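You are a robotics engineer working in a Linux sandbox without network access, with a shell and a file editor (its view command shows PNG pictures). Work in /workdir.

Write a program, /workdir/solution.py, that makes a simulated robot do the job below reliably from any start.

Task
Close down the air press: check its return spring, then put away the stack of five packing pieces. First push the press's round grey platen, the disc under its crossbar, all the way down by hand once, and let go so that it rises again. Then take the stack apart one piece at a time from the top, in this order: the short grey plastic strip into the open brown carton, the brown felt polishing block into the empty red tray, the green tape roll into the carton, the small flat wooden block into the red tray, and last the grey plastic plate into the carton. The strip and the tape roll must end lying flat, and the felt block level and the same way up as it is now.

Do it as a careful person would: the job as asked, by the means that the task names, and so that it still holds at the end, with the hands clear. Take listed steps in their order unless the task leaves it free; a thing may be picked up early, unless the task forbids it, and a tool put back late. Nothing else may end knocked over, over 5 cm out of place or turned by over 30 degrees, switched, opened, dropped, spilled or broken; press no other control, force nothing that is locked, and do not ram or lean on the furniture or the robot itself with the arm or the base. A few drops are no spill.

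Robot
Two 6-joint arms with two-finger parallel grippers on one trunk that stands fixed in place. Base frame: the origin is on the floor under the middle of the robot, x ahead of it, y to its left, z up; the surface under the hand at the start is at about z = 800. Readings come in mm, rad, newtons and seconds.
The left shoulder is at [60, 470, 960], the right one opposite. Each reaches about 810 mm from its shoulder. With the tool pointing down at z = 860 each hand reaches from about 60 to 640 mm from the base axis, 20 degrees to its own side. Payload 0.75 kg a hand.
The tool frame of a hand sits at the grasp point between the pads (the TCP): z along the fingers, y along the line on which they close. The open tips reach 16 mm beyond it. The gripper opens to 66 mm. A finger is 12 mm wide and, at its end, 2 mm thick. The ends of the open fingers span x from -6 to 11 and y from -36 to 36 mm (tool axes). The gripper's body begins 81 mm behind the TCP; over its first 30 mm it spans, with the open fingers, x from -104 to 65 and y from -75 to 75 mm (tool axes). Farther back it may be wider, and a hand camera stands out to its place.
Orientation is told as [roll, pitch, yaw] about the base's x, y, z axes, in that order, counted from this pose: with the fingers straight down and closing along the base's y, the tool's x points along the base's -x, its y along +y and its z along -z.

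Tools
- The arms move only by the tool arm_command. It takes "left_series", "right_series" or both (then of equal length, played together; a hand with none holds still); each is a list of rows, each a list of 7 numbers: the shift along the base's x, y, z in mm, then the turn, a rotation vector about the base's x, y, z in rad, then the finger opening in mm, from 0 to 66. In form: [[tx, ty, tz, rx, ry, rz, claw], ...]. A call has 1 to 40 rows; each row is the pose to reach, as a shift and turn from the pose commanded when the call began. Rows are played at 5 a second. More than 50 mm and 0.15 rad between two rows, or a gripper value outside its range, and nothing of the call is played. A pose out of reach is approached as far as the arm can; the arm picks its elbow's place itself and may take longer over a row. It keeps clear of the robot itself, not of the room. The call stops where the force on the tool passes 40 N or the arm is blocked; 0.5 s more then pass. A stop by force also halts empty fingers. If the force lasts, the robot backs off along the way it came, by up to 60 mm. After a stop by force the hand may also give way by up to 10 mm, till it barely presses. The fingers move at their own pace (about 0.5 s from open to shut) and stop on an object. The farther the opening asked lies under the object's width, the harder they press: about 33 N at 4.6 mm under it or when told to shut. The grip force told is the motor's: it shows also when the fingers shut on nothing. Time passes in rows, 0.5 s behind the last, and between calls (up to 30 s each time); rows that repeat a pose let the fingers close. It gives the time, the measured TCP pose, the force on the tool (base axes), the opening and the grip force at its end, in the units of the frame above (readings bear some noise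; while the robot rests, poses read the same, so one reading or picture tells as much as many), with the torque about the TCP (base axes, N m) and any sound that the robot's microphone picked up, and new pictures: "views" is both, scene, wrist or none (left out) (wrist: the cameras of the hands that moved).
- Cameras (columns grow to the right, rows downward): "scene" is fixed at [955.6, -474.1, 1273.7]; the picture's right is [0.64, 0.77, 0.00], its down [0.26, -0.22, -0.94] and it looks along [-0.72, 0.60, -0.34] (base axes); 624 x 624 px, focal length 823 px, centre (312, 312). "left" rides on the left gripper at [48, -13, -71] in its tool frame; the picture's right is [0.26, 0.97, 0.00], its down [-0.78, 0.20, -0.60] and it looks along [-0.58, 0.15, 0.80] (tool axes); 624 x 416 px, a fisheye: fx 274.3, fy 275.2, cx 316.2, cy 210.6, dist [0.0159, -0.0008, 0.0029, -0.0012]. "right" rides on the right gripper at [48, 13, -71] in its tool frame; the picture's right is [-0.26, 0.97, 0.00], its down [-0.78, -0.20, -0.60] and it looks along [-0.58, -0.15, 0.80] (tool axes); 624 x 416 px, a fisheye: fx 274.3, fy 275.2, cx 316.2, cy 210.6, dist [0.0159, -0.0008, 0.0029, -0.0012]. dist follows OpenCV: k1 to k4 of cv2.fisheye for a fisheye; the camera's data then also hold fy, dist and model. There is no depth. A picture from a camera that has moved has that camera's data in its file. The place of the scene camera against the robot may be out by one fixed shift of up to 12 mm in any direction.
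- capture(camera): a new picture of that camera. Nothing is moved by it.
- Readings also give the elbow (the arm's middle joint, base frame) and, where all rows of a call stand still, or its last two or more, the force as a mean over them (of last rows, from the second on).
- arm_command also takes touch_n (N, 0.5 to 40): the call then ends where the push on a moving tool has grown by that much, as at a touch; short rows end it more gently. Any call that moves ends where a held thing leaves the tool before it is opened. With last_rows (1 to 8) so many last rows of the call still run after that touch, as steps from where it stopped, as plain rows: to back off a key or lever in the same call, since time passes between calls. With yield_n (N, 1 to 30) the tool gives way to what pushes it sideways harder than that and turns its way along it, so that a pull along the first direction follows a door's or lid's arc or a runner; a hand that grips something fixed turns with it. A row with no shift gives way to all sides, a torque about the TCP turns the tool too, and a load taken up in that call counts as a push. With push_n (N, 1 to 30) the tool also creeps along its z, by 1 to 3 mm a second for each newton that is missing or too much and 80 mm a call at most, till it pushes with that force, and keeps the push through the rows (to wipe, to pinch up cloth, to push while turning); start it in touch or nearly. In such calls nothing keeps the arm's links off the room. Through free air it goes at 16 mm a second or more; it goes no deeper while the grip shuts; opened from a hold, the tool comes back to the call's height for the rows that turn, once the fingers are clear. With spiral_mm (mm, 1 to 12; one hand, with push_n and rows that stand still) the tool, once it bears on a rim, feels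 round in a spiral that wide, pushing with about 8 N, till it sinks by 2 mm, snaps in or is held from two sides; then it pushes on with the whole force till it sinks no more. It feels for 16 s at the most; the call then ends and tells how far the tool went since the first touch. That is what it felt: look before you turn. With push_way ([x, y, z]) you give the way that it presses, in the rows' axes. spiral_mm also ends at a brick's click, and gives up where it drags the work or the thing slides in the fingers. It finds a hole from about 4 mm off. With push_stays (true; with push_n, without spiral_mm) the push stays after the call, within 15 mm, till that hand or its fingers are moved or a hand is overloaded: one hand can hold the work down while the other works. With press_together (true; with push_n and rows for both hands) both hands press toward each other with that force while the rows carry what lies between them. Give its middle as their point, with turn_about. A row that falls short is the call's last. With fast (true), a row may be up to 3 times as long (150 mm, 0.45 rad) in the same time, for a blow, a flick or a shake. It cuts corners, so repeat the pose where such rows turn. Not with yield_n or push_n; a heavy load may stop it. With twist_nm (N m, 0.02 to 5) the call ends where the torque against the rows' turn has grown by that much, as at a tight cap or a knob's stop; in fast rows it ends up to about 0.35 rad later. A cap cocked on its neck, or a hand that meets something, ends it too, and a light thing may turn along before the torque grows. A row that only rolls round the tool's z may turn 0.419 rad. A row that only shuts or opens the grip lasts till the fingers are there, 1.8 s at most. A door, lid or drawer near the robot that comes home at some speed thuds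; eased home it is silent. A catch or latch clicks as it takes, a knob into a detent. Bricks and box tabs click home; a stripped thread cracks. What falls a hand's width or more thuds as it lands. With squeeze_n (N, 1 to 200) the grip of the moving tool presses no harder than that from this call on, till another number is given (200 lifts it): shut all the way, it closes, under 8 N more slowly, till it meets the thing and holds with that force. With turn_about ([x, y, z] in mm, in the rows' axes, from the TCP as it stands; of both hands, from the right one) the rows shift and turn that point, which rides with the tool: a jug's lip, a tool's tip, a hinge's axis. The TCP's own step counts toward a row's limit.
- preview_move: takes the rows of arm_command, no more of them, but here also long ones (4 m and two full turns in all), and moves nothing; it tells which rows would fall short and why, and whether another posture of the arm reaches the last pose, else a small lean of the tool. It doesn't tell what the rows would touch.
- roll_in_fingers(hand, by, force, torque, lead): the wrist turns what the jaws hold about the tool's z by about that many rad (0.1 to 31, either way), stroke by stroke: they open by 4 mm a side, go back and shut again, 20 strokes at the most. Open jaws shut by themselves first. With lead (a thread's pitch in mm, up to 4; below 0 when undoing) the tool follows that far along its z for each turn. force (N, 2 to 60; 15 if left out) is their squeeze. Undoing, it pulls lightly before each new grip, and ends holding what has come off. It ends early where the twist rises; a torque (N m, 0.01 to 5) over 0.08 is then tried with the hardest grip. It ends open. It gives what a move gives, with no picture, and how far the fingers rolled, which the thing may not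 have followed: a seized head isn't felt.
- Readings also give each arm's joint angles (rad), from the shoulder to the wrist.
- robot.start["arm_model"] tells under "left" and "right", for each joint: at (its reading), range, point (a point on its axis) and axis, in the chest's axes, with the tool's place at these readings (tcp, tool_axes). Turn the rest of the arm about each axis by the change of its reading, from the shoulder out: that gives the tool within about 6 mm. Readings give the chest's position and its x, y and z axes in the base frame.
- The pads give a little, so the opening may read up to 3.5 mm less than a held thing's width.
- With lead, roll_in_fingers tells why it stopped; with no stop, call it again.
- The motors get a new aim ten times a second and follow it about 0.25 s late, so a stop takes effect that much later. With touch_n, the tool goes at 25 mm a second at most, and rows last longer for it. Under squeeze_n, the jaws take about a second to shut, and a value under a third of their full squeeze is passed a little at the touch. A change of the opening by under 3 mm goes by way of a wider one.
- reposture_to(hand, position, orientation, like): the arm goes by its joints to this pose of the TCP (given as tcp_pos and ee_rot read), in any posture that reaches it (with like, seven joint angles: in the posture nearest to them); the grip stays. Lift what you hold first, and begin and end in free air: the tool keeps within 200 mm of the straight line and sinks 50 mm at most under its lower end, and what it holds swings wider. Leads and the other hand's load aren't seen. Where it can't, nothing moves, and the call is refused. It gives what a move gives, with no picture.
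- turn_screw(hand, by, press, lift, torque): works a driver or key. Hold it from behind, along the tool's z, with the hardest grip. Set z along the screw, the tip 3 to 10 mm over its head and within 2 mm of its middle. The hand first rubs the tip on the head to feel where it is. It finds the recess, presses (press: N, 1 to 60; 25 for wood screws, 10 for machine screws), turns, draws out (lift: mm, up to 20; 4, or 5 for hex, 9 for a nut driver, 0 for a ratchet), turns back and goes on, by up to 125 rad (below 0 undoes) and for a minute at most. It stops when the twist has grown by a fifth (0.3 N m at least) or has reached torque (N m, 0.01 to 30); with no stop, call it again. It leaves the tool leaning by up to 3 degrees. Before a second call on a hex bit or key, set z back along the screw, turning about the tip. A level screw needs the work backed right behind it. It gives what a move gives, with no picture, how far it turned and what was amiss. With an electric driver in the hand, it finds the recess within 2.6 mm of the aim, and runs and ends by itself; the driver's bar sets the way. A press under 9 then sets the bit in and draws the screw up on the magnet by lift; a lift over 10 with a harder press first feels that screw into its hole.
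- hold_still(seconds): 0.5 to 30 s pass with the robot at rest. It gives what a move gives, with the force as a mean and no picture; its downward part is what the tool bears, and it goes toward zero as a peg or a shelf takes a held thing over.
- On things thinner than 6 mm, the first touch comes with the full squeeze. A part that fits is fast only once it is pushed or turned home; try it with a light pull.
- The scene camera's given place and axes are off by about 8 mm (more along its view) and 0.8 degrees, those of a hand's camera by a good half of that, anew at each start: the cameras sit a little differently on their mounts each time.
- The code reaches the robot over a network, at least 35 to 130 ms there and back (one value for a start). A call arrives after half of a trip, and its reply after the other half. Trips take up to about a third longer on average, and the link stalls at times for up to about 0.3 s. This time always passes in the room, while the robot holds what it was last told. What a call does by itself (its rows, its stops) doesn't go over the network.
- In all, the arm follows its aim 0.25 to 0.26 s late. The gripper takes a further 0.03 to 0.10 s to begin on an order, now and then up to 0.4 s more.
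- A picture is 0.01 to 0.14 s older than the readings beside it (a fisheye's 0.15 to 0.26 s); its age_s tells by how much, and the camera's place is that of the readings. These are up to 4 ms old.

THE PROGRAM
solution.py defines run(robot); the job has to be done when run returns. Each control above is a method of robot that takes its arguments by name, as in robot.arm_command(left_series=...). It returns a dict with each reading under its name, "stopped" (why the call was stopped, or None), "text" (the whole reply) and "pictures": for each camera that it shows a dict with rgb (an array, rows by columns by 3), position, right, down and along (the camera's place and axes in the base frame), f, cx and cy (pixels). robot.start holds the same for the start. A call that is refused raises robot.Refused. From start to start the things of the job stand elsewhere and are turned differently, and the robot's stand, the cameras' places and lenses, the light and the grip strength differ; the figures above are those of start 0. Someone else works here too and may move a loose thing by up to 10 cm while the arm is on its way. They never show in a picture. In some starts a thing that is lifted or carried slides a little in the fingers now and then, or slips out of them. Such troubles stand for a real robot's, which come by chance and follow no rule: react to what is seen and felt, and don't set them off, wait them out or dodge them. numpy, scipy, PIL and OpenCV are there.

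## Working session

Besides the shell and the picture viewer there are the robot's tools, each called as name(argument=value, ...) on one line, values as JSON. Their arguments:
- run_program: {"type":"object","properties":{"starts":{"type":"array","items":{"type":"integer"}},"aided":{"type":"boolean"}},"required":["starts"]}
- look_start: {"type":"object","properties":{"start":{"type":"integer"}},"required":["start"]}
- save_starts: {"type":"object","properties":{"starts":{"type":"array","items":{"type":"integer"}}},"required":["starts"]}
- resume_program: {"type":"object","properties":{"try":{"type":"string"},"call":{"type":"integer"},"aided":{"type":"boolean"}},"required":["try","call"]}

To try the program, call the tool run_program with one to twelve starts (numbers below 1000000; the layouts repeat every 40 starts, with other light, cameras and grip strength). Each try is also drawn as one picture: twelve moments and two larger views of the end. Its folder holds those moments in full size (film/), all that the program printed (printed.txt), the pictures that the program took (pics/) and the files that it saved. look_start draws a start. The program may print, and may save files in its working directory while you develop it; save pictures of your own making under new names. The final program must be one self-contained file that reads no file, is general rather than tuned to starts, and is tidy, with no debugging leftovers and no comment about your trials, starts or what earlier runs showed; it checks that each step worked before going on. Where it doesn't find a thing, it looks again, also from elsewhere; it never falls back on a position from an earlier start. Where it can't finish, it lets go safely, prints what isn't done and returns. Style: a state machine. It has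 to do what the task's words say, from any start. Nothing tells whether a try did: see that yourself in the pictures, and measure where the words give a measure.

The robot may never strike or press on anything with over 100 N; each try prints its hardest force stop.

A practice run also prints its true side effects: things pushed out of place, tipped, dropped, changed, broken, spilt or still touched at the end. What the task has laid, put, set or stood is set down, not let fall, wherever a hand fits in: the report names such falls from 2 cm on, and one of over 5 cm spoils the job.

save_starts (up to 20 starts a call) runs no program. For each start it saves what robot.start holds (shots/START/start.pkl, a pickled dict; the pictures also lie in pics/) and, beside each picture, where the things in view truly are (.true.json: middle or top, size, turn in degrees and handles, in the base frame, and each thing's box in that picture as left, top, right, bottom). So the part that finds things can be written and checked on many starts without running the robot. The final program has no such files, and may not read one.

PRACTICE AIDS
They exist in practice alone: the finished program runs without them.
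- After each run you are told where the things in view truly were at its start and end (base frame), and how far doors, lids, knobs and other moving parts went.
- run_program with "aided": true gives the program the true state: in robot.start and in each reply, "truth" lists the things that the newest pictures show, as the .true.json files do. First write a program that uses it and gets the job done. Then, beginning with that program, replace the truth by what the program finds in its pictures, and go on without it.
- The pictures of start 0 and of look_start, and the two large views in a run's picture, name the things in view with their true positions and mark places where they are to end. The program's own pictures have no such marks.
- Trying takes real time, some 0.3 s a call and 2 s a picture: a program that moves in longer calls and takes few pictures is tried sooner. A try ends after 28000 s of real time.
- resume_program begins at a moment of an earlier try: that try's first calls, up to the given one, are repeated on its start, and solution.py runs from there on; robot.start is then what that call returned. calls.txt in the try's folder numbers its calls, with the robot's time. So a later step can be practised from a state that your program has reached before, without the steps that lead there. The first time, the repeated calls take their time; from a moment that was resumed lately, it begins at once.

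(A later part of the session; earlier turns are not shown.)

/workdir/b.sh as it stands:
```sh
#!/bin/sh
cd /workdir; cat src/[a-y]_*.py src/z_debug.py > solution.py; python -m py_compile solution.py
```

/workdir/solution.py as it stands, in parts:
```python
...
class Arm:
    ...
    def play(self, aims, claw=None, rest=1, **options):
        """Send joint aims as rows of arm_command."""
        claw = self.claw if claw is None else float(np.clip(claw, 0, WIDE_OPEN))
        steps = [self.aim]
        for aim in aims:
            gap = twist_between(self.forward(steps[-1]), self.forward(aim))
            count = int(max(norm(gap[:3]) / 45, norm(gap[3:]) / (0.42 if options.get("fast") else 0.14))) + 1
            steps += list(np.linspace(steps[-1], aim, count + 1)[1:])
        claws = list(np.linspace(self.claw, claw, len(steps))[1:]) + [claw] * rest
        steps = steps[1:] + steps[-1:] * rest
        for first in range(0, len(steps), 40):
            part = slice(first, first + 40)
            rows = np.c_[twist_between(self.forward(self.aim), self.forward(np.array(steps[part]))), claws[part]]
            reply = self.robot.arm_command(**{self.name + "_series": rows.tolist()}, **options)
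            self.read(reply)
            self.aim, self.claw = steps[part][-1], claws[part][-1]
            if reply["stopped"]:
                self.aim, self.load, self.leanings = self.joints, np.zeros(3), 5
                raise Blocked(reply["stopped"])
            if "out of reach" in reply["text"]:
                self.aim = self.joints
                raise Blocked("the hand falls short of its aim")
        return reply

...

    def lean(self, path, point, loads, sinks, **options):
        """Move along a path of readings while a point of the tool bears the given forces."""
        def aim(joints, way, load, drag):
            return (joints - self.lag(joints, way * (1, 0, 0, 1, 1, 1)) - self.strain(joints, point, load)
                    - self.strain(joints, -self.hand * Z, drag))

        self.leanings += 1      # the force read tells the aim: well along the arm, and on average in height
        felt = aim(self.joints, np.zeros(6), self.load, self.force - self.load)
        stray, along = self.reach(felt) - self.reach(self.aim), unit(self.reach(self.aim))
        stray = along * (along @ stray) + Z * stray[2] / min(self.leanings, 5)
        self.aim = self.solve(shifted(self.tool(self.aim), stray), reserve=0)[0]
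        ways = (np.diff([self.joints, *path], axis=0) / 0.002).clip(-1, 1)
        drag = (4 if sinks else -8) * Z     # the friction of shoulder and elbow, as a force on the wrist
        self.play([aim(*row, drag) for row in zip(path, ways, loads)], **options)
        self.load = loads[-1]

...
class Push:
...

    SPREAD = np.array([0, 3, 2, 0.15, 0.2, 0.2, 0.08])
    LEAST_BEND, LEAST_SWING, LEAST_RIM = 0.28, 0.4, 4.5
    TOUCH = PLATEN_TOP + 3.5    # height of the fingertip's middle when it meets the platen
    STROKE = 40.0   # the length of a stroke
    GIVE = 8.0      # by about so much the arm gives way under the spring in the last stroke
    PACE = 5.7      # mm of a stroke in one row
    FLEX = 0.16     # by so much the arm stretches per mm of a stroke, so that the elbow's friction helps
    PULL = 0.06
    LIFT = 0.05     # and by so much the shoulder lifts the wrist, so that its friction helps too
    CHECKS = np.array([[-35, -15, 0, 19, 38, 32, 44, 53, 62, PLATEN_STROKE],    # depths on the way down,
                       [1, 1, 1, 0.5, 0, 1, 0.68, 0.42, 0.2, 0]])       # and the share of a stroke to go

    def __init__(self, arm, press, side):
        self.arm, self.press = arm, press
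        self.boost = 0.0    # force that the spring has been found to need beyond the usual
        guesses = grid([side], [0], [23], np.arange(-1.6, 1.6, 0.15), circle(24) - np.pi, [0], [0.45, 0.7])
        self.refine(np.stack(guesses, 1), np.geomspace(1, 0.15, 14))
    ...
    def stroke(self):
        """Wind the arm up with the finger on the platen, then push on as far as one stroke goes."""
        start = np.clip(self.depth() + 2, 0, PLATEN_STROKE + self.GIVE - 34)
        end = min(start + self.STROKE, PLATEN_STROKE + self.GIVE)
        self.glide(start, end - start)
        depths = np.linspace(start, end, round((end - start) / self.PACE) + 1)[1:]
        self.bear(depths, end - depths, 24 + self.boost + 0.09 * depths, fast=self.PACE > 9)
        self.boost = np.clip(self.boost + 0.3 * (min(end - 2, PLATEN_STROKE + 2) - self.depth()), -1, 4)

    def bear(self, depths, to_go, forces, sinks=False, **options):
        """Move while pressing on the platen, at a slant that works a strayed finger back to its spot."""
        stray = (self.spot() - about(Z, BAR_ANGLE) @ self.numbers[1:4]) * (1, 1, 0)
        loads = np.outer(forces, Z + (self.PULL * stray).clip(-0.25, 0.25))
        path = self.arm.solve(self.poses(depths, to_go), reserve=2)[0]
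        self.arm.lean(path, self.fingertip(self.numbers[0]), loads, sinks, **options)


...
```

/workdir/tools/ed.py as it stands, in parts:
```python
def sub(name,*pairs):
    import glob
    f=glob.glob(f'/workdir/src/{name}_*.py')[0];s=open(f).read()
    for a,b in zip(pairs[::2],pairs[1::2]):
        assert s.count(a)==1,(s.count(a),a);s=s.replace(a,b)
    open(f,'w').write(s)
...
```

```bash
cd /workdir; cat src/e_job.py; cat src/z_debug.py
```

```text
# ------------------------------------------------------------------ the job

class Job:
    """The state machine. Each state is a method that checks its own work and gives the next one."""

    SURVEY = [(290, 100, 1050, 0.0, 0.0), (270, 250, 1020, 0.7, 0.1), (330, 150, 1000, 1.5, 0.0),
              (280, -30, 1020, -0.8, 0.1), (340, 60, 1010, -0.2, 0.45)]     # x, y outward, z, yaw, tilt
    HOVER = 45.0        # height over a grasp from which it is checked
    PATIENCE = 6        # setbacks allowed in one step

    def __init__(self, robot):
        self.robot = robot
        self.arms = [Arm(robot, "right"), Arm(robot, "left")]
        self.press = make_press()
        tray = make_container("red tray", 150, 130, 32, "red")
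        carton = make_container("carton", 118, 118, 45, "brown")
        self.steps = [(make_block("strip", 86, 18, 16, "grey"), carton), (make_felt_block(), tray),
                      (make_tape_roll(), carton), (make_block("wooden block", 43, 50, 8, "brown"), tray),
                      (make_block("plate", 87, 51, 15, "grey", may_lean=True), carton)]
        self.containers = [tray, carton]
        self.pieces = [piece for piece, _ in self.steps]
        self.world = World(self.arms, self.containers + self.pieces + [self.press])
        self.arm = self.push = self.transfer = None
        self.pushed, self.setbacks, self.complaints = False, 0, []

    def run(self):
        state = self.survey
        while state:
            try:
                state = state()
            except (Setback, self.robot.Refused) as trouble:
                print(f"Setback in '{state.__name__}': {trouble}")
                self.setbacks += 1
                state = self.recover if self.setbacks < self.PATIENCE + 3 else None
        undone = ["the platen is not pushed all the way down"] * (not self.pushed) + self.complaints
        undone += [f"the {piece.name} is not laid in the {container.name}" for piece, container in self.steps]
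        print("Not done: " + "; ".join(undone) + "." if undone else "The job is done.")

    # ---- moves and looks that the states share

    def held(self):
        return next((thing for thing in self.world.known() if thing.holder), None)

    def travel(self, pose, claw=None, arm=None):
        arm, held = arm or self.arm, self.held()
        solids = arm.solids(max(arm.opening, claw or 0))
        if held and held.holder is arm:
            solids = solids + [Solid(place(held.pose, held.body[0].corners), step=100)]
        arm.follow(plan_route(arm, pose, solids, self.world.standing()), claw)

    def is_near(self, pose):
        return norm(twist_between(self.arm.tool(), pose) / FREE) < 12

    def park(self, arm):
        pose = frame((250, 450 * arm.side, 1100), DOWN)
        if norm((arm.tool() - pose)[:3, 3]) > 40:
            self.travel(pose, arm=arm)

    def use(self, arm):
        self.arm = arm
        for other in self.arms:
            if other is not arm:
                self.park(other)

    def look(self, *wanted):
        """Take in a picture, which must show the wanted things. Tells whether one has moved."""
        view, held = self.arm.photograph(), self.held()
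        if held:
            if not self.transfer.is_gripped():
                raise Setback(f"the {held.name} is not in the hand")
            self.world.doubt(held, SLIP)
        moved = [self.world.has_moved(view, thing) for thing in wanted if thing is not self.press]
        verdicts = self.world.observe(view)
        for thing in wanted:
            if thing is not held and not verdicts.get(thing):
                self.world.forget(thing, *self.world.contents(thing))
                raise Setback(f"the {thing.name} is not seen where it should be")
        return any(moved)

    # ---- finding things

    def survey(self):
        """Look over the bench with each hand in turn, till all is found and both are calibrated."""
        world, views = self.world, []
        for arm in self.arms:
            if arm.calibrated and not self.missing():
                continue
            self.use(arm)
            own, elsewhere = [], min(self.setbacks, 1) * RANDOM.uniform(-1, 1, 3) * (40, 60, 0)
            for x, y, z, yaw, tilt in self.SURVEY:
                rotation = pointing(-arm.side * yaw, tilt, -0.3 * arm.side)
                self.travel(frame(elsewhere + (x, arm.side * y, z), rotation), WIDE_OPEN)
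                own.append(arm.photograph())
            if not arm.calibrated:
                world.align_camera(own)
                if not world.known():
                    world.find_container(own, self.containers[self.setbacks % 2])
            arm.calibrated |= world.calibrate(own, self.containers)
            if arm.calibrated:
                views += own
                self.find_missing(views)
        if self.missing() or not all(arm.calibrated for arm in self.arms):
            raise Setback("not found: " + ", ".join(thing.name for thing in self.missing() or self.containers))
        return self.next_step

    def missing(self):
        needed = {thing for step in self.steps for thing in step} | {self.press}
        return [thing for thing in self.world.things if thing.pose is None and thing in needed]

    def find_missing(self, views):
        world, stacked = self.world, [piece for piece, _ in self.steps]
        for container in self.containers:
            if container.pose is None:
                world.find_container(views, container)
        if self.press.pose is None:
            world.find_press(views, self.press)
        if not all(arm.calibrated for arm in self.arms):
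            return
        if any(piece.pose is None for piece in stacked):
            world.forget(*stacked)
            any(world.find_stack(views, stacked[top:]) for top in range(len(stacked) - 1))
        for piece in self.pieces[::-1]:
            if piece.pose is None:
                tops = [other.top() for other in self.pieces if other.pose is not None]
                world.find_piece(views, piece, [BENCH, BENCH + 3] * 2 + tops)

    def next_step(self):
        if not self.pushed:
            return self.approach_platen
        if self.steps and self.is_laid(*self.steps[0]):
            self.steps.pop(0)
            self.setbacks = 0
        return self.choose_grasp if self.steps else self.finish

    @staticmethod
    def is_laid(piece, container):
        """Whether a piece lies well in a container. If it really leans, its middle is raised too."""
        raised = piece.pose[2, 3] - piece.size[2] / 2 - container.bottom() - WALL
        level = piece.pose[2, 2] > np.cos(0.4 if raised < 4 or piece.may_lean else 0.13)
        return level and container.holds(piece) and piece.top() < container.top() + 9

    # ---- the press

    def approach_platen(self):
        push = self.push = max((Push(arm, self.press, side) for arm in self.arms for side in (-1, 1)),
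                               key=lambda push: push.merit)
        self.use(push.arm)
        self.travel(push.stand_off(90), WIDE_OPEN)
        self.look(self.press)
        push.update()
        self.arm.move(push.stand_off(8), 10)
        self.look(self.press)
        push.update()
        self.arm.move(push.poses([-9], push.STROKE)[0], 8, within=2.5)
        return self.push_platen

    def push_platen(self):
        """Stroke on till the platen is heard to reach its stop, or has made its travel."""
        push, leeway = self.push, 2.0
        for _ in range(40):
            with suppress(Blocked):     # then the spring pushes the hand back some way
                push.stroke()
            if not push.is_on_platen():
                raise Setback("the finger is not on the platen")
            to_go = PLATEN_STROKE - push.depth() * push.is_bearing()
            if to_go < leeway or ("thud" in self.arm.heard and push.depth() > 20):
                self.pushed, self.setbacks = True, 0
                return self.release_platen
            leeway += 0.5 * (to_go < 4)     # if stroke after stroke ends here, this is the stop
        raise Setback("the platen does not go all the way down")

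    def release_platen(self):
        self.push.withdraw()
        if self.world.platen_is_down(self.arm.photograph(), self.press):
            self.complaints.append("the platen has not risen again")
        self.arm.move(self.push.stand_off(90), 12)
        self.push = None
        return self.next_step

    # ---- the stack

    def choose_grasp(self):
        (piece, container), *later = self.steps
        follower = next((other for other, target in later if target is container), None)
        self.transfer = max((Transfer(self.world, arm, width, piece, container, follower)
                             for arm in self.arms for width in {grip[2] for grip in piece.grips}),
                            key=lambda transfer: transfer.merit - 0.1 * transfer.width)
        if self.transfer.merit < -15:
            raise Setback(f"no way is found to bring the {piece.name} into the {container.name}")
        self.use(self.transfer.arm)
        return self.reach

    def reach(self):
        transfer, piece = self.transfer, self.transfer.piece
        self.travel(shifted(transfer.grasp_pose(), self.HOVER * Z), transfer.opening)
        self.world.doubt(piece, 3 * FLAT)
        if self.look(piece):
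            return self.choose_grasp
        self.arm.move(shifted(transfer.grasp_pose(), (min(piece.size[2], 24) + 6) * Z), 10, within=2.5)
        self.world.doubt(piece, FLAT)
        if self.look(piece):
            return self.choose_grasp
        return self.grasp

    def grasp(self):
        arm, piece = self.arm, self.transfer.piece
        arm.move(self.transfer.grasp_pose(), 6, within=1.5)
        arm.grip(self.transfer.width - 8, rows=5)
        if not self.transfer.is_gripped():
            raise Setback(f"the fingers did not close on the {piece.name}")
        self.transfer.origin = piece.pose
        self.world.put(piece, inv(arm.tool()) @ piece.pose, FREE, holder=arm)
        return self.lift

    def lift(self):
        self.arm.move(shifted(self.arm.tool(), 22 * Z), 6)
        self.look(self.transfer.piece)
        self.transfer.update()
        return self.carry

    def carry(self):
        transfer = self.transfer
        for _ in range(5):
            if transfer.merit < -12:
                break
            self.travel(transfer.hover_pose())
            self.look(transfer.piece, transfer.container)
            transfer.update()
            if self.is_near(transfer.hover_pose()):
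                return self.set_down
        raise Setback(f"no room is found in the {transfer.container.name}")

    def set_down(self):
        arm, transfer = self.arm, self.transfer
        arm.move(transfer.hover_pose(), 8, within=2.5)
        arm.move(transfer.entry_pose(), 6)
        arm.move(transfer.rim_pose(), 6, within=2.5)
        arm.move(shifted(transfer.release_pose(), 7 * Z), 6)
        self.world.doubt(transfer.container, FLAT)
        self.look(transfer.piece)
        transfer.update()
        if not self.is_near(shifted(transfer.release_pose(), 7 * Z)):
            self.setbacks += 1
            arm.move(shifted(arm.tool(), 50 * Z), 8)
            return self.carry if self.setbacks < self.PATIENCE else self.recover
        arm.move(shifted(transfer.release_pose(), Z), 4)
        self.let_go()
        return self.inspect

    def let_go(self):
        arm, piece = self.arm, self.held()
        self.world.put(piece, arm.tool() @ piece.pose, 2 * FREE)
        arm.grip(self.transfer.width + Transfer.RELEASE_GAP, rows=4)
        arm.move(shifted(arm.tool(), 65 * Z), 9)

    def inspect(self):
        piece, container = self.steps[0]
        self.world.doubt(container, 2 * FLAT)
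        if self.look(container, piece) or not self.is_laid(piece, container):
            self.world.forget(piece, container, *self.world.contents(container))
            raise Setback(f"the {piece.name} does not seem to lie well in the {container.name}")
        return self.next_step

    # ---- setbacks and the end

    def recover(self):
        """Free the hand, laying back what it holds, and then look over the bench again."""
        arm, held = self.arm, self.held()
        if self.push:
            if self.press.pose is not None and self.push.depth() > 0 and self.push.is_bearing():
                self.push.withdraw()
            arm.move(arm.tool() @ frame(-110 * Z), 8)
            self.push = None
        elif held and self.transfer.is_gripped():
            back = self.transfer.origin @ inv(held.pose)
            self.travel(shifted(back, 22 * Z))
            arm.move(back, 5, within=2.5)
            self.let_go()
        else:
            if held:
                self.world.forget(held)
            arm.grip(arm.opening + Transfer.RELEASE_GAP)
            arm.move(shifted(arm.tool(), max(BENCH + 140 - arm.tool()[2, 3], 5) * Z), 10)
        return self.survey if self.setbacks < self.PATIENCE else self.finish

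    def finish(self):
        for arm in sorted(self.arms, key=lambda arm: arm is not self.arm):
            self.park(arm)


def run(robot):
    Job(robot).run()


# ---- development only
import pickle, time, traceback, builtins
np.set_printoptions(precision=1, suppress=True, linewidth=200)
CLOCK = [0, time.time()]; LOG = []; JOB = []; SNAP = {}
class Spy:
    def __init__(s, robot):
        s.r = robot; s.start = robot.start; s.Refused = robot.Refused; LOG.append(dict(robot.start, call='start'))
    def __getattr__(s, name):
        def f(**k):
            t0 = time.time(); r = getattr(s.r, name)(**k); CLOCK[0] += time.time() - t0; LOG.append(dict(r, call=name, args=k))
            if r['stopped'] or 'reach' in r['text']: say('STOP', (r['stopped'] or 'reach')[:130].replace('the force on the tool passed its limit','F').split('(the read')[0], len(k.get('left_series', k.get('right_series', ()))))
            for l in r['text'].split('\n'):
                if 'sound' in l or 'heard' in l: say('SOUND', l[:100])
            if r.get('pictures') and JOB: snap('pre')
            return r
        return f
NOTES = open('notes.txt', 'w')
def say(*a): builtins.print(len(LOG) - 1, *a, file=NOTES, flush=True)
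def print(*a): say('PRINT', *a); builtins.print(len(LOG) - 1, str(*a)[:110])
def snap(key):
    w = JOB[0].world
    SNAP[len(LOG) - 1, key] = dict(cov=w.cov.copy(), errors=[a.errors.copy() for a in w.arms], cast=[a.lens.cast for a in w.arms], last=[a.last_look for a in w.arms], poses=[t.pose for t in w.things], holders=[t.holder and t.holder.name for t in w.things], steps=len(JOB[0].steps))
def wrap(cls, name, after):
    f = getattr(cls, name)
    @__import__("functools").wraps(f)
    def g(s, *a, **k):
        r = f(s, *a, **k); after(s, r, *a); return r
    setattr(cls, name, g)
def brief(P): return 'None' if P is None else '%s y%.0f t%.0f' % (P[:3, 3], np.degrees(np.arctan2(P[1, 0], P[0, 0])), np.degrees(np.arccos(min(P[2, 2], 1))))
DEG = np.array([1, 1, 1, 57.3, 57.3, 57.3])
wrap(Job, '__init__', lambda s, r, *a: JOB.append(s))
wrap(Job, 'survey', lambda s, r: say('survey', '; '.join(t.name[:5] + brief(t.pose) for t in s.world.things[:3] + s.world.things[-1:]), 't%.0f' % LOG[-1]['time']))
wrap(World, 'shows', lambda s, r, v, t, p: say('locate', t.name, len(v), r, brief(p), s.tally(v, t, p[None])[:, 0].round()))
wrap(World, 'platen_is_down', lambda s, r, v, p: say('PLATEN down', r))
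wrap(World, 'has_moved', lambda s, r, v, t: r and say('MOVED', t.name, brief(t.pose)))
def _obs(s, r, v, things=None):
    snap('post')
    if things is None: say(' look', ' '.join('%s%s%.0f/%.0f' % ((t.name[:2], ':' if r[t] else '!') + tuple(np.ravel(v.evidence(t, (s.to_camera(v, t.holder) @ t.pose)[None])))) for t in r), *[twist_between(GRIP[0], t.pose) * DEG for t in s.things if t.holder])
wrap(World, 'observe', _obs)
wrap(Job, 'approach_platen', lambda s, r: say('push', s.arm.name, '%.1f' % s.push.merit, s.push.numbers * [1, 1, 1, 57, 57, 57, 100]))
def _bear(p, r, *x):
    a = p.arm; u = unit(a.reach(a.joints)); o = place(inv(p.press.pose) @ a.tool(), p.fingertip(p.numbers[0])) @ about(Z, BAR_ANGLE)
    say(' d%.1f at %.0f,%.0f F%.0f,%.0f' % (p.depth(), *o[:2], u @ a.force, unit(Z - u[2] * u) @ a.force))
wrap(Push, 'bear', _bear)
wrap(Job, 'choose_grasp', lambda s, r: say('PLAN', s.transfer.piece.name, s.arm.name, 'w%d m%.1f' % (s.transfer.width, s.transfer.merit), brief(s.transfer.grasp_pose() @ frame(rotation=DOWN))))
GRIP = [None]
def _grasp(s, r):
    t = s.transfer; GRIP[0] = t.piece.pose; say(' grasp w%.1f' % s.arm.opening, 'miss', place(s.arm.tool(), TIP) - place(t.origin @ t.grasps[t.chosen(t.numbers)], TIP))
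wrap(Job, 'grasp', _grasp)
wrap(Job, 'inspect', lambda s, r: say(' laid', brief(s.transfer.piece.pose), 'cont', brief(s.transfer.container.pose), 'off', twist_between(s.transfer.spots(s.transfer.numbers), s.transfer.piece.pose) * DEG, 'gaps', np.ravel(s.transfer.gaps(s.transfer.numbers[None])), 't%.0f' % LOG[-1]['time']))
real_run = run
def run(robot):
    try: real_run(Spy(robot))
    except Exception: say(traceback.format_exc()); builtins.print(traceback.format_exc())
    finally: say('wall robot %.0f all %.0f cpu %.0f' % (CLOCK[0], time.time() - CLOCK[1], time.process_time())); pickle.dump(LOG, open('log.pkl', 'wb')); pickle.dump(SNAP, open('snap.pkl', 'wb'))
```

```bash
cd /workdir; cat src/c_vision.py
```

```text
# ------------------------------------------------------------------ pictures

class Lens:
    """A hand camera's fisheye model."""

    def __init__(self, picture):
        self.focal = np.array([picture["f"], picture["fy"]])
        self.centre = np.array([picture["cx"], picture["cy"]])
        self.warp = np.r_[np.array(picture["dist"])[::-1], 1]
        self.cast = None    # the camera's colour cast, once it has been measured
        rows, columns = picture["rgb"].shape[:2]
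        self.cells = np.stack(np.meshgrid(np.arange(0.5, columns, 2), np.arange(0.5, rows, 2)), -1)
        offset = (self.cells - self.centre) / self.focal
        angles = np.linspace(0, 1.5, 300)
        angle = np.interp(norm(offset, axis=-1), angles * np.polyval(self.warp, angles ** 2), angles)
        self.rays = np.dstack([unit(offset) * np.sin(angle)[..., None], np.cos(angle)])
        self.blind = angle > 1.08
        self.blind[[0, -1]] = True

    def pixels(self, points):
        radius = np.hypot(points[..., 0], points[..., 1]) + 1e-9
        angle = np.minimum(np.arctan2(radius, points[..., 2]), 1.6)
        scale = angle * np.polyval(self.warp, angle ** 2) / radius
        return self.centre + self.focal * points[..., :2] * scale[..., None]

    def depth(self, solids, pose):
        """Half-size picture of the distance to solids whose pose in the camera's frame is given."""
        depth = np.full(self.blind.shape, 1e4, np.float32)
        for solid in solids:
            towards = unit(place(pose, solid.corners))
            axis = unit(towards.mean(0))
            spread = (towards @ axis).min()
            near = self.rays @ axis >= (spread if spread > 0 else -1)
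            entry = solid.entry(inv(pose)[:3, 3], self.rays[near] @ pose[:3, :3])
            depth[near] = np.minimum(depth[near], entry)
        return depth


def lookup(image, pixels):
    column, row = np.moveaxis(np.rint(pixels).astype(int), -1, 0)
    return image[row.clip(0, image.shape[0] - 1), column.clip(0, image.shape[1] - 1)]


class View:
    """One picture of a hand camera, sorted into colours, with the readings that go with it."""

    def __init__(self, arm, rgb):
        self.arm, self.lens, self.rgb = arm, arm.lens, rgb
        self.joints, self.opening = arm.joints, arm.opening
        image = cv2.GaussianBlur(rgb.astype(np.float32), (0, 0), 0.7)
        chroma = np.log(image[..., ::2] + 8) - np.log(image[..., 1:2] + 8)
        if self.lens.cast is None:
            lit, cast = chroma[(image.min(2) > 70) & (image.max(2) < 235)], np.zeros(2, np.float32)
            for radius in (0.2, 0.12, 0.08, 0.05):
                cast = np.vstack([cast, lit[norm(lit - cast, axis=1) < radius]]).mean(0)
            self.lens.cast = cast
        warm, cold = np.moveaxis(chroma - self.lens.cast, -1, 0)
        hue, saturation, light = np.degrees(np.arctan2(cold, warm)), np.hypot(warm, cold), image.mean(2)
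        violet = cold + 1.2 * warm + 0.03 * ramp(light, 70, 30)     # the tinge of the grey plastic
        self.colours = {
            "red": ramp(abs(hue + 3), 28, 18) * ramp(saturation, 0.15, 0.33),
            "brown": ramp(abs(hue + 54), 26, 16) * ramp(saturation, 0.1, 0.25),
            "green": ramp(abs(hue + 140), 40, 25) * ramp(saturation, 0.15, 0.35),
            "blue": ramp(abs(hue - 105), 35, 22) * ramp(saturation, 0.2, 0.4),
            "grey": ramp(saturation, 0.32, 0.22) * ramp(light, 160, 130) * ramp(violet, 0.032, 0.072),
            "pale": ramp(saturation, 0.35, 0.25) * ramp(light, 50, 80),
            "dark": ramp(image.max(2), 80, 50)}
        image[..., ::2] /= np.exp(self.lens.cast)
        self.shades = np.dstack([image.mean(2), 2 * (image[..., ::2] - image[..., 1:2])])
        self.cover = {}     # for each thing: depth of all else, and where that has the thing's colour

    def outline(self, thing, solid, poses):
        """The solid's visible outline for each of the poses (camera frame).

        Gives, per outline point: the pose's index, the point on the solid, its pixel, the outward
        direction in the picture and the length in pixels that it stands for.
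        """
        eyes = -np.einsum("hji,hj->hi", poses[:, :3, :3], poses[:, :3, 3])
        first, second = (eyes @ side.T > (side * solid.points).sum(1) for side in (solid.first, solid.second))
        which, sample = np.nonzero((first != second) | (first & solid.creases))
        points, rotations = solid.points[sample], poses[which, :3, :3]
        seen = np.einsum("nij,nj->ni", rotations, points) + poses[which, :3, 3]
        pixels = self.lens.pixels(seen)
        along = self.lens.pixels(seen + np.einsum("nij,nj->ni", rotations, solid.spans[sample])) - pixels
        outward = unit(along)[:, ::-1] * (-1, 1) * np.where(first[which, sample], 1, -1)[:, None]
        free = norm(seen, axis=1) < lookup(self.cover[thing][0], pixels / 2 - 0.25)
        for mask in thing.masks:
            if mask is not solid:
                free &= mask.entry(eyes[which], points - eyes[which]) > 0.995
        return which[free], points[free], pixels[free], outward[free], norm(along[free], axis=1)

    def evidence(self, thing, poses, reach=2.5):
        """For each pose: how many pixels of outline the picture bears out, and how many should show."""
        borne, shown = np.zeros((2, len(poses)))
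        for solid in thing.looks:
            which, _, pixels, outward, length = self.outline(thing, solid, poses)
            inner, outer = pixels - reach * outward, pixels + reach * outward
            inside, outside = lookup(self.shades, inner), lookup(self.shades, outer)
            proof = ramp(norm(inside - outside, axis=1) / (20 + inside[:, 0]), 0.06, 0.25)
            if solid.colour:
                colour = self.colours[solid.colour]
                alike = lookup(self.cover[thing][1], outer / 2 - 0.25)
                change = np.maximum(1 - lookup(colour, outer), 0.7 * np.maximum(alike, proof))
                proof = lookup(colour, inner) * change * (0.6 + 0.4 * proof)
            lit = 0.3 + 0.7 * ramp(inside[:, 0], 20, 45)    # deep shade tells little either way
            borne += np.bincount(which, proof * length, len(poses))
            shown += np.bincount(which, np.maximum(proof, lit) * length, len(poses))
        return borne, shown

    def edges(self, thing, pose, reach):
        """Outline points, the edge pixels found within reach of them, their normals and weights."""
        found = []
        offsets = np.arange(-reach - 3, reach + 3.1, 0.5)
        for solid in thing.looks:
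            _, points, pixels, outward, length = self.outline(thing, solid, pose[None])
            if not len(points):
                continue
            lines = (pixels[:, None] + offsets[:, None] * outward[:, None]).astype(np.float32)
            shades = cv2.remap(self.shades, lines, None, cv2.INTER_CUBIC, borderMode=cv2.BORDER_REPLICATE)
            slope = norm(shades[:, 6:-4] - shades[:, 4:-6], axis=2)
            before, here, after = slope[:, :-2], slope[:, 1:-1], slope[:, 2:]
            merit = ((here >= before) & (here > after) & (here > 3.5)) * np.minimum(here, 25)
            merit *= np.exp(-0.5 * (offsets[6:-6] / reach) ** 2)
            if solid.colour:
                colour = cv2.remap(self.colours[solid.colour], lines, None, cv2.INTER_LINEAR)
                merit *= np.maximum(colour[:, 1:-11] - colour[:, 11:-1] - 0.3, 0)
            keep = np.flatnonzero(merit.max(1) > 0)
            peak = keep, merit[keep].argmax(1)
            shift = offsets[6:-6][peak[1]] + (before - after)[peak] / (before - 2 * here + after)[peak] / 4
            found.append((points[keep], pixels[keep] + shift[:, None] * outward[keep], outward[keep],
                          np.minimum(length[keep] / 6, 1)))
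        return [np.concatenate(column) for column in zip(*found)]


# ------------------------------------------------------------------ the estimate

SLIDE = np.array([1, 1, 0, 0, 0, 0])        # ways in which a thing can be off, per mm: shifted,
FLAT = np.array([1, 1, 0, 0, 0, 0.02])      # turned as well,
FREE = np.array([1, 1, 1, 0.03, 0.03, 0.03])    # or anyhow
SEATED = 0.15 * FREE                        # how well a thing lies on what is under it
SLIP = np.array([2, 0.3, 2, 0.015, 0.06, 0.015])    # how a piece can shift in the fingers
FOUND = SEATED + (10, 10, 0, 0, 0, 0.08)    # how well a search places a thing
MISS_COST = 0.4     # a pose scores its pixels of outline that are borne out, less this share of all


class World:
    """Kalman filter over the errors of both arms and the poses of all things."""

    GOOD_MATCH = 0.55   # share of its outline that must be borne out for a thing to count as seen
    IN_VIEW = 60        # pixels of outline that must show for a picture to tell anything

    def __init__(self, arms, things):
        self.arms, self.things = arms, things
        sigma = []
        for member in arms + things:
            own = Arm.ERROR_SIGMA if member in arms else FREE
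            member.slots = np.arange(len(own)) + len(sigma)
            sigma += list(own)
        self.cov = np.diag(np.square(sigma))

    def known(self):
        return [thing for thing in self.things if thing.pose is not None]

    def standing(self):
        return [thing for thing in self.known() if not thing.holder]

    def put(self, thing, pose, sigma, holder=None):
        """Start a thing's estimate afresh."""
        thing.pose, thing.holder = pose, holder
        self.fade(thing.slots, 0, sigma)

    def fade(self, slots, share, sigma):
        self.cov[slots] *= share
        self.cov[:, slots] *= share
        self.cov[slots, slots] += (1 - share ** 2) * sigma ** 2

    def contents(self, container):
        return [thing for thing in self.standing() if thing is not container and container.holds(thing)]

    def doubt(self, thing, sigma):
        """Allow that a thing has shifted a little, and with it what it contains."""
        group = [thing] + ([] if thing.holder else self.contents(thing))
        for one, other in itertools.product(group, group):
            self.cov[one.slots, other.slots] += sigma ** 2

    def to_camera(self, view, held=False, errors=None):
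        """Transform into a view's camera frame from the base frame or, if held, the tool frame."""
        arm = view.arm
        errors = arm.errors if errors is None else errors
        mount = nudged(arm.mount, errors[..., Arm.MOUNT])
        return inv(mount if held else arm.tool(view.joints, errors) @ mount)

    def linearise(self, view, thing, change=0.0):
        """A thing's pose in the camera's frame after a change of the state, and its derivative."""
        count, step = len(self.cov), 1e-5
        changes = change + step * np.eye(count + 1, count, -1)
        pose = thing.pose if thing.slots is None else nudged(thing.pose, changes[:, thing.slots])
        poses = self.to_camera(view, thing.holder, view.arm.errors + changes[:, view.arm.slots]) @ pose
        return poses[0], twist_between(poses[0], poses[1:]).T / step

    def find_cover(self, view, things):
        """Work out for each of the things what else is expected in the picture."""
        fingers = view.lens.depth(view.arm.solids(view.opening)[:5], self.to_camera(view, held=True))
        fingers = cv2.erode(np.where(view.lens.blind, 0, fingers), np.ones((5, 5)))
        depths = {other: view.lens.depth(other.body, self.to_camera(view, other.holder) @ other.pose)
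                  for other in self.known() if other.holder in (None, view.arm)}
        for thing in things:
            nearest, alike = np.full_like(fingers, 1e4), np.zeros_like(fingers)
            for other, depth in depths.items():
                if other is not thing:
                    alike[depth < nearest] = other.colour == thing.colour
                    nearest = np.minimum(nearest, depth)
            nearest = np.minimum(1.01 * nearest + 1, cv2.erode(nearest, np.ones((3, 3))) + 12)
            own = np.where(view.lens.blind, 0, 1e4) if thing.name == "fingers" else fingers
            view.cover[thing] = np.minimum(nearest, own), alike

    def track(self, view, thing):
        """The pose in the camera's frame that fits best among those that the estimate allows."""
        pose, slope = self.linearise(view, thing)
        spread = np.linalg.cholesky(slope @ self.cov @ slope.T + 1e-10 * np.eye(6))
        guesses = np.vstack([np.zeros(6), 1.3 * RANDOM.normal(size=(1200, 6))])
        blur = view.lens.pixels(nudged(pose, guesses @ spread.T)[:, :3, 3]).std(0).max()

        def score(tries, scale):
            poses = nudged(pose, tries @ spread.T)
            borne, shown = view.evidence(thing, poses, np.clip(blur * scale, 2, 7))
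            return borne - MISS_COST * shown - 2 * (tries ** 2).sum(1)

        scales = [scale for scale in 0.5 * 0.65 ** np.arange(8) if scale > min(0.3, 0.5 / blur)]
        best = evolve(guesses[:int(100 + 50 * blur)], score,
                      lambda tries, scale: tries + scale * RANDOM.normal(size=tries.shape), scales, 12, 16)
        return nudged(pose, spread @ best)

    def verdict(self, view, thing, pose):
        """True if the picture shows the thing at that pose, False if not, None if it can't tell."""
        borne, shown = np.ravel(view.evidence(thing, pose[None]))
        return None if shown < self.IN_VIEW else bool(borne > self.GOOD_MATCH * shown)

    def fit(self, view, poses):
        """The change of the state, and its covariance, that lays the outlines on the edges."""
        prior, change = inv(self.cov), np.zeros(len(self.cov))
        information = prior
        for reach, outliers in ((4, (50, 8, 2)), (3, (1.5, 1)), (2, (0.7, 0.7))):
            edges = {thing: view.edges(thing, pose, reach) for thing, pose in poses.items()}
            poses = dict(poses)
            for outlier in outliers:
                information, pull = prior.copy(), prior @ change
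                for thing in filter(edges.get, edges):
                    points, pixels, normals, weights = edges[thing]
                    poses[thing], slope = self.linearise(view, thing, change)
                    near = nudged(poses[thing], 1e-5 * np.eye(7, 6, -1))
                    miss = ((view.lens.pixels(place(near, points)) - pixels) * normals).sum(-1)
                    rows = (miss[1:] - miss[0]).T / 1e-5
                    weighted = rows.T * weights / (1 + (miss[0] / outlier) ** 2)
                    information += slope.T @ (weighted @ rows) @ slope
                    pull += slope.T @ (weighted @ miss[0])
                change = change - np.linalg.solve(information, pull)
        return change, inv(information)

    def observe(self, view, things=None):
        """Take in a picture. Gives the verdict on each known thing."""
        arm = view.arm
        memory = 0.9 * np.exp(-2 * norm(view.joints - arm.last_look))
        self.fade(arm.slots[Arm.PLAY], memory, Arm.ERROR_SIGMA[Arm.PLAY])
        arm.errors[Arm.PLAY] *= memory
        arm.last_look = view.joints
        things = things or [thing for thing in self.known() if thing.holder in (None, arm)]
        self.find_cover(view, things)
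        poses = {thing: self.track(view, thing) for thing in things
                 if self.verdict(view, thing, self.to_camera(view, thing.holder) @ thing.pose) is not None}
        verdicts = {thing: self.verdict(view, thing, pose) for thing, pose in poses.items()}
        change, cov = self.fit(view, {thing: poses[thing] for thing in poses if verdicts[thing]})
        self.cov = (cov + cov.T) / 2
        for member in self.arms:
            member.errors = member.errors + change[member.slots]
        for thing in self.known():
            thing.pose = nudged(thing.pose, change[thing.slots])
        return verdicts

    def align_camera(self, views):
        """Learn how a camera sits on its hand from the open fingers, dark in all of the pictures."""
        view = View(views[0].arm, np.max([view.rgb for view in views], axis=0))
        fingers = make_fingers(view.opening)
        fingers.pose, fingers.holder = frame(), view.arm
        return self.observe(view, [fingers]).get(fingers) and self.observe(view, [fingers]).get(fingers)

    def spots(self, view, thing, heights):
        """Points at the given heights that lie behind random pixels of the thing's colour."""
        odds = cv2.blur(view.colours[thing.colour], (5, 5))[::2, ::2] ** 4
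        odds = odds * (view.cover[thing][0] > 120) * (1.02 - view.cover[thing][1])
        camera = inv(self.to_camera(view))
        rays = view.lens.rays.reshape(-1, 3) @ camera[:3, :3].T
        odds = (odds.ravel().astype(float) + 1e-9) * (rays[:, 2] < -0.25)
        rays = rays[RANDOM.choice(len(rays), len(heights), p=odds / odds.sum())]
        return camera[:3, 3] + rays * ((heights - camera[2, 3]) / rays[:, 2])[:, None]

    def press_guesses(self, views):
        """The places along the bench's far side that lay the press's hoses on thin coloured lines."""
        poses = frame(np.stack(grid(np.arange(450, 900, 5), np.arange(-450, 450, 5), [BENCH]), 1))
        misses = np.zeros(len(poses))
        for view, (colour, course) in itertools.product(views, HOSES.items()):
            lines = cv2.morphologyEx(view.colours[colour], cv2.MORPH_TOPHAT, np.ones((9, 9)))
            gaps = cv2.distanceTransform(np.uint8(lines < 0.5), cv2.DIST_L2, 3)
            points = np.linspace(course[:-1], course[1:], 4, endpoint=False).reshape(-1, 3)
            misses += lookup(gaps, view.lens.pixels(place(self.to_camera(view) @ poses, points))).clip(max=10).sum(1)
        return poses[np.argsort(misses)[:50]]

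    def resting_guesses(self, views, thing, levels=(BENCH,)):
        """Poses behind pixels of the thing's colour in which it rests at one of the levels."""
        guesses = []
        for view in views:
            count = 3000 // len(views)
            rests = thing.rests[RANDOM.integers(len(thing.rests), size=count)]
            spots = self.spots(view, thing, RANDOM.choice(levels, count) + abs(rests[:, 2]) @ thing.size / 2)
            guesses.append(frame(spots, about(Z, RANDOM.uniform(0, 2 * np.pi, count)) @ rests))
        guesses = np.concatenate(guesses)
        distances = np.min([norm(guesses[:, :3, 3] - arm.shoulder, axis=1) for arm in self.arms], axis=0)
        return guesses[distances <= max(680, distances.min())]

    def tally(self, views, thing, poses, reach=4):
        """The evidence of several pictures together."""
        return sum(np.array(view.evidence(thing, self.to_camera(view, thing.holder) @ poses, reach)) for view in views)

    def score(self, views, thing, poses, reach=2.5):
        return (1, -MISS_COST) @ self.tally(views, thing, poses, reach)

    def shows(self, views, thing, pose):
        """Whether the pictures together show the thing at this pose."""
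        self.prepare(views, thing)
        borne, shown = self.tally(views, thing, pose[None])[:, 0]
        return borne > max(thing.plainness * shown, 3 * self.IN_VIEW)

    def search(self, views, thing, guesses, freedom=FLAT):
        """The pose near any of the guesses that the pictures together bear out best."""
        def mutate(poses, scale):
            return nudged(poses, scale * freedom * RANDOM.normal(size=(len(poses), 6)))

        return evolve(guesses, lambda poses, scale: self.score(views, thing, poses, np.clip(scale, 2, 7)),
                      mutate, (8, 6, 5, 4, 3, 2, 1.5, 1, 0.7), 40, 10)

    def prepare(self, views, thing):
        for view in views:
            self.find_cover(view, [thing])

    def best_fit(self, views, things, openings):
        """Take in the pictures after each of several opening steps, and keep the best outcome.

        If none shows any of the things, the estimate stays as it was. Tells whether one did.
        """
        def save():
            return self.cov.copy(), [arm.errors.copy() for arm in self.arms], [thing.pose for thing in self.things]

        def restore(cov, errors, poses):
            self.cov = cov.copy()
            for arm, values in zip(self.arms, errors):
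                arm.errors = values.copy()
            for thing, pose in zip(self.things, poses):
                thing.pose = pose

        def clearness(view):
            self.find_cover(view, things)
            return sum(self.tally([view], thing, thing.pose[None])[1, 0] for thing in things)

        outcomes = [(0, save())]
        for opening in openings:
            restore(*outcomes[0][1])
            opening()
            for view in sorted(views, key=clearness, reverse=True):
                self.observe(view, things)
            scores = [self.score(views, thing, thing.pose[None])[0] for thing in things
                      if self.shows(views, thing, thing.pose)]
            outcomes.append((sum(scores), save()))
        score, state = max(outcomes, key=lambda outcome: outcome[0])
        restore(*state)
        return score > 0

    def calibrate(self, views, things):
        """Learn an arm's errors from its pictures of known things."""
        things = [thing for thing in things if thing.pose is not None]
        return bool(things) and self.best_fit(views, things, [partial(self.observe, view, things) for view in views[:3]])

    def find_container(self, views, container):
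        """Each picture is searched by itself, as they may not agree before the arm is calibrated."""
        def sight(view):
            self.find_cover(view, [container])
            pose = self.search([view], container, self.resting_guesses([view], container), FREE * (1, 1, 1, 0.2, 0.2, 1))
            self.put(container, frame((*pose[:2, 3], BENCH + container.size[2] / 2), about(Z, heading(pose))), FOUND + 20 * SLIDE)
            self.observe(view, [container])

        self.best_fit(views, [container], [partial(sight, view) for view in views[-5:]])

    def find_press(self, views, press):
        self.prepare(views, press)
        pose = self.search(views, press, self.press_guesses(views), SLIDE / 2)
        self.best_fit(views, [press], [partial(self.put, press, pose, SEATED + FLAT + 15 * SLIDE)])

    def find_stack(self, views, pieces):
        """Look for these pieces lying on one another, the first on top."""
        stack, heights = make_stack(pieces)
        self.prepare(views, stack)
        pose = self.search(views, stack, self.resting_guesses(views, stack))
        found = self.shows(views, stack, pose)
        for piece, height in zip(pieces, heights):
            self.put(piece, shifted(pose, height * Z), SEATED + 2 * FLAT)
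        if found and self.shows(views, pieces[0], pieces[0].pose):
            return True
        self.forget(*pieces)
        return False

    def find_piece(self, views, piece, levels):
        """Look for a piece that rests at one of the levels or leans on something."""
        self.prepare(views, piece)
        guesses = self.resting_guesses(views, piece, levels)
        resting = self.search(views, piece, guesses)
        guesses[::3] = resting
        leaning = self.search(views, piece, nudged(guesses, 10 * FREE * RANDOM.normal(size=(len(guesses), 6))), FREE)
        is_resting = (1.15, -1) @ self.score(views, piece, np.array([resting, leaning])) > 0
        pose, sigma = (resting, FOUND + FREE / 2) if is_resting else (leaning, 4 * FREE)
        self.best_fit(views, [piece], [partial(self.put, piece, pose, sigma)])

    @staticmethod
    def forget(*things):
        for thing in things:
            thing.pose = thing.holder = None

    def has_moved(self, view, thing):
        """Check whether a thing was pushed or has slipped; if so, follow it and all that went with it."""
        spread, freedom, sigma, group = 4 * SLIP, SLIP / 2, 2 * SLIP, [thing]
        if not thing.holder:
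            spread, freedom, sigma = 45 * SLIDE + 15 * FLAT, FLAT, FOUND
            group = [other for other in self.standing() if norm((other.pose - thing.pose)[:2, 3]) < 60]
        self.find_cover(view, group)
        camera = self.to_camera(view, thing.holder)
        here = inv(camera) @ self.track(view, thing)
        borne, shown = self.tally([view], thing, here[None], 2.5)[:, 0]
        if borne > max(0.85 * shown, self.IN_VIEW):
            return False
        steps = RANDOM.normal(size=(5000, 6)).clip(-2, 2) * RANDOM.choice([0.12, 1, 1, 1, 1], (5000, 1))
        there = self.search([view], thing, nudged(thing.pose, spread * steps), freedom)
        old, new = self.score([view], thing, np.array([here, there]))
        if new < old + 0.15 * shown + 25 or not self.verdict(view, thing, camera @ there):
            return False
        motion = there @ inv(thing.pose)
        for other in group:
            old, new = self.score([view], other, np.array([other.pose, motion @ other.pose]), 4)
            if new >= old or other is thing:
                self.put(other, motion @ other.pose, sigma, thing.holder)
        return True

    def platen_is_down(self, view, press):
        """Whether a picture shows the platen at the bottom of its travel rather than at the top."""
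        platen = make_platen()
        self.find_cover(view, [platen])
        offsets = 2 * RANDOM.normal(size=(500, 3))
        up, down = (self.score([view], platen, shifted(press.pose, offsets - depth * Z)).max()
                    for depth in (0, PLATEN_STROKE))
        return down > up
```

```bash
cd /workdir; ls tools tmp runs | head -150; cat tools/t9.py; cat tmp/exp18.py; cat tools/s.sh tools/r.sh
```

```text
runs:
003_start0
004_start20
005_start10
005_start4
006_start4
007_start3
007_start9
008_start3
009_start3
010_start9
011_start3
011_start9
012_start9
013_start9
014_start9
015_start1
015_start3
016_start1
017_start1
018_start1
019_start1
020_start1
020_start3
021_start1
022_start3
023_start3
024_start3
025_start3
026_start0
027_start1
027_start2
027_start3
027_start4
028_start4
029_start2
030_start2
031_start3
032_start3
033_start3
034_start3
035_start10
035_start11
035_start12
035_start13
035_start19
035_start2
035_start3
035_start5
035_start6
035_start7
035_start8
035_start9
036_start19
037_start2
038_start2
039_start0
040_start9
041_start14
041_start15
041_start28
041_start42
041_start43
041_start48
041_start52
041_start59
042_start15
043_start15
044_start43
045_start15
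046_start83
046_start89
046_start92
046_start94
046_start95
046_start99
047_start89
048_start68
048_start83
048_start92
048_start99
049_start89
050_start108
050_start123
050_start132
050_start139
051_start148
051_start163
051_start172
052_start81

tmp:
_e.py
a.png
c.py
chk.py
col.pkl
contacts.pkl
e.py
exp1.py
exp10.py
exp11.py
exp12.py
exp13.py
exp14.py
exp15.py
exp16.py
exp17.py
exp18.py
exp19.py
exp2.py
exp20.py
exp3.py
exp4.py
exp5.py
exp6.py
exp7.py
exp8.py
exp9.py
f1.py
f2.py
f3.py
f4.py
f5.py
fa.py
fb.py
fc.py
fd.py
fingers.pkl
gripviews.pkl
o0.6
o0.85
o1
o2
press.png
presscams.pkl
presscams2.pkl
pressviews.pkl
run3cams.pkl
run3true.pkl
scenes0.png
scenes1.png
stack.png
startcams.pkl
startcams2.pkl
t90.6.py
t90.85.py
t9b.py
t9c.py
wr.png
exec(open('/workdir/tools/dev.py').read())
CASES=[('left',(651,-43)),('left',(651,-93)),('right',(651,-93)),('right',(651,-143)),('right',(701,-143)),('right',(701,-93)),('right',(751,-193))]
if len(sys.argv)>1: exec(sys.argv[1])
for hnd,xy in CASES:
  for sd in (1,-1):
    a=Arm(types.SimpleNamespace(start=start(0)),hnd);press=make_press();press.pose=frame(xy+(800,));t0=time.time()
    p=Push(a,press,sd);P=p.poses(p.CHECKS[0],p.STROKE*p.CHECKS[1]);z=P[[2,-1],:3,2]
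    w=[]
    for i,h in enumerate(a.solids(66)):
        for j,b in enumerate(press.body):
            c=clearance([h],P,[types.SimpleNamespace(pose=press.pose,body=[b])],862);w.append((round(float(c.min()),1),i,j,int(c.argmin())))
    print(hnd[0],xy,'%.1f'%p.merit,p.numbers[:3].round(),np.degrees(p.numbers[3:]).round(),'tilt',np.degrees(np.arccos(-z[:,2])).round(),' '.join('%.1f:%d-%d@%d'%x for x in sorted(w)[:4]),flush=True)

real_push=Job.push_platen
def push_platen(job):
    a=job.arm;p=job.push;out=[]
    def do(f,*x,**k):
        try: f(*x,**k);return True
        except Setback as e: return False
    def short(ok):
        u=unit(a.reach(a.joints));t=unit(np.cross(Z,u));o=p.spot()@about(Z,BAR_ANGLE)
        return '%.0f@%.0f F%.0f,%.0f'%(p.depth(),o[1],u@a.force,np.cross(u,t)@a.force)+'T'*('thud' in LOG[-1]['text']) if ok else 'X%s/%d'%((LOG[-1]['stopped'] or '')[15:17].strip(),len(LOG[-1]['args'][a.name+'_series']))+'T'*('thud' in LOG[-1]['text'])+'g'*('fast' not in LOG[-1]['args'])+'@%.0f'%o[1]
    def stroke():
        try: Push.stroke(p);out.append(short(True))
        except Setback: out.append(short(False));raise
    p.stroke=stroke;n0=p.numbers.copy()
    for rep in range(REPS):
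      for v in VARIANTS:
        p.numbers=n0.copy();vars(p).update(v);out.clear();p.boost=0;p.update()
        for i in range(4):
            if do(a.move,p.poses([-9],40)[0],8,within=2.5): break
        ok=do(real_push,job)
        true=[t['now'] for t in job.robot.r.capture(camera=a.name).get('truth',[]) if t['name']=='press platen']
        n1=len(LOG);ok=ok and do(p.withdraw)
        say('R',*v.values(),'|'.join(out),true,'W%d'%sum(bool(l['stopped']) for l in LOG[n1:]),'' if ok else 'FAIL')
        if not ok:
            for i in range(3):
                if do(job.recover): break
            job.push=p;do(job.travel,p.stand_off(90));do(a.move,p.stand_off(8),10)
        if len(LOG)>240: return
Job.push_platen=push_platen
#!/bin/sh
# short digest of runs
for d in /workdir/runs/$1*; do echo "== ${d##*/}"; python - $d <<'P'
import sys,re
o=[]
for l in open(sys.argv[1]+'/notes.txt'):
    n,_,t=l.strip().partition(' ');t=t.strip()
    if re.match(r'd-?\d',t):
        d=float(t.split()[0][1:]);o.append('%.0f'%d if d<60 else t.replace(' at ','@').replace(' ',''))
    elif t.startswith('STOP'): o.append('X'+n if 'F at' in t else 'STOP%s(%s)'%(n,t[5:50]))
    elif t.startswith('SOUND'): o.append(t.split()[-1]+n)
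    elif t.startswith('push'): o.append(' '.join(t.split()[1:3]))
    elif t.startswith('PLATEN'): o.append('DOWN' if 'True' in t else 'UP')
    elif t.startswith('MOVED'): o.append('MOVED%s:%s'%(n,t[6:10]))
    elif t.startswith('PLAN'): o.append('|'+t[5:7]+('L' if ' left ' in t else 'R')+re.search(r' m(-?\d+)',t).group(1))
    elif 'Setback' in t: o.append('SETBACK'+n)
    elif t.startswith('wall'): o.append(t)
print(' '.join(o))
P
done
for d in /workdir/runs/$1*; do echo ${d##*/} $(grep ' push ' $d/notes.txt); grep ' R ' $d/notes.txt | sed 's/ R / /' | sort -s -k2,${2:-3} | cut -c1-260; done
```

```bash
cd /workdir; cat tools/ed.py; cat > tmp/e.py <<'E'
from ed import *
sub('b','norm(gap[3:]) / (0.42 if options.get("fast") else 0.14))','norm(gap[3:]) / 0.14)',
 'def lean(self, path, point, loads, sinks, **options):','def lean(self, path, point, loads, sinks):',
 'zip(path, ways, loads)], **options)','zip(path, ways, loads)])')
sub('d',', fast=self.PACE > 9)',')','sinks=False, **options):','sinks=False):','loads, sinks, **options)','loads, sinks)',
 '    PULL = 0.06\n','    PULL = 0.06     # slant of the load per mm by which the finger has strayed\n')
E
PYTHONPATH=tools python tmp/e.py; ./b.sh; wc -l solution.py
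```

```text
def sub(name,*pairs):
    import glob
    f=glob.glob(f'/workdir/src/{name}_*.py')[0];s=open(f).read()
    for a,b in zip(pairs[::2],pairs[1::2]):
        assert s.count(a)==1,(s.count(a),a);s=s.replace(a,b)
    open(f,'w').write(s)
def cut(name,a,b,new):
    import glob
    f=glob.glob(f'/workdir/src/{name}_*.py')[0];s=open(f).read();assert s.count(a)==1,(s.count(a),a);i=s.index(a);j=s.index(b,i) if b else len(s)
    open(f,'w').write(s[:i]+new+s[j:])
1611 solution.py
```

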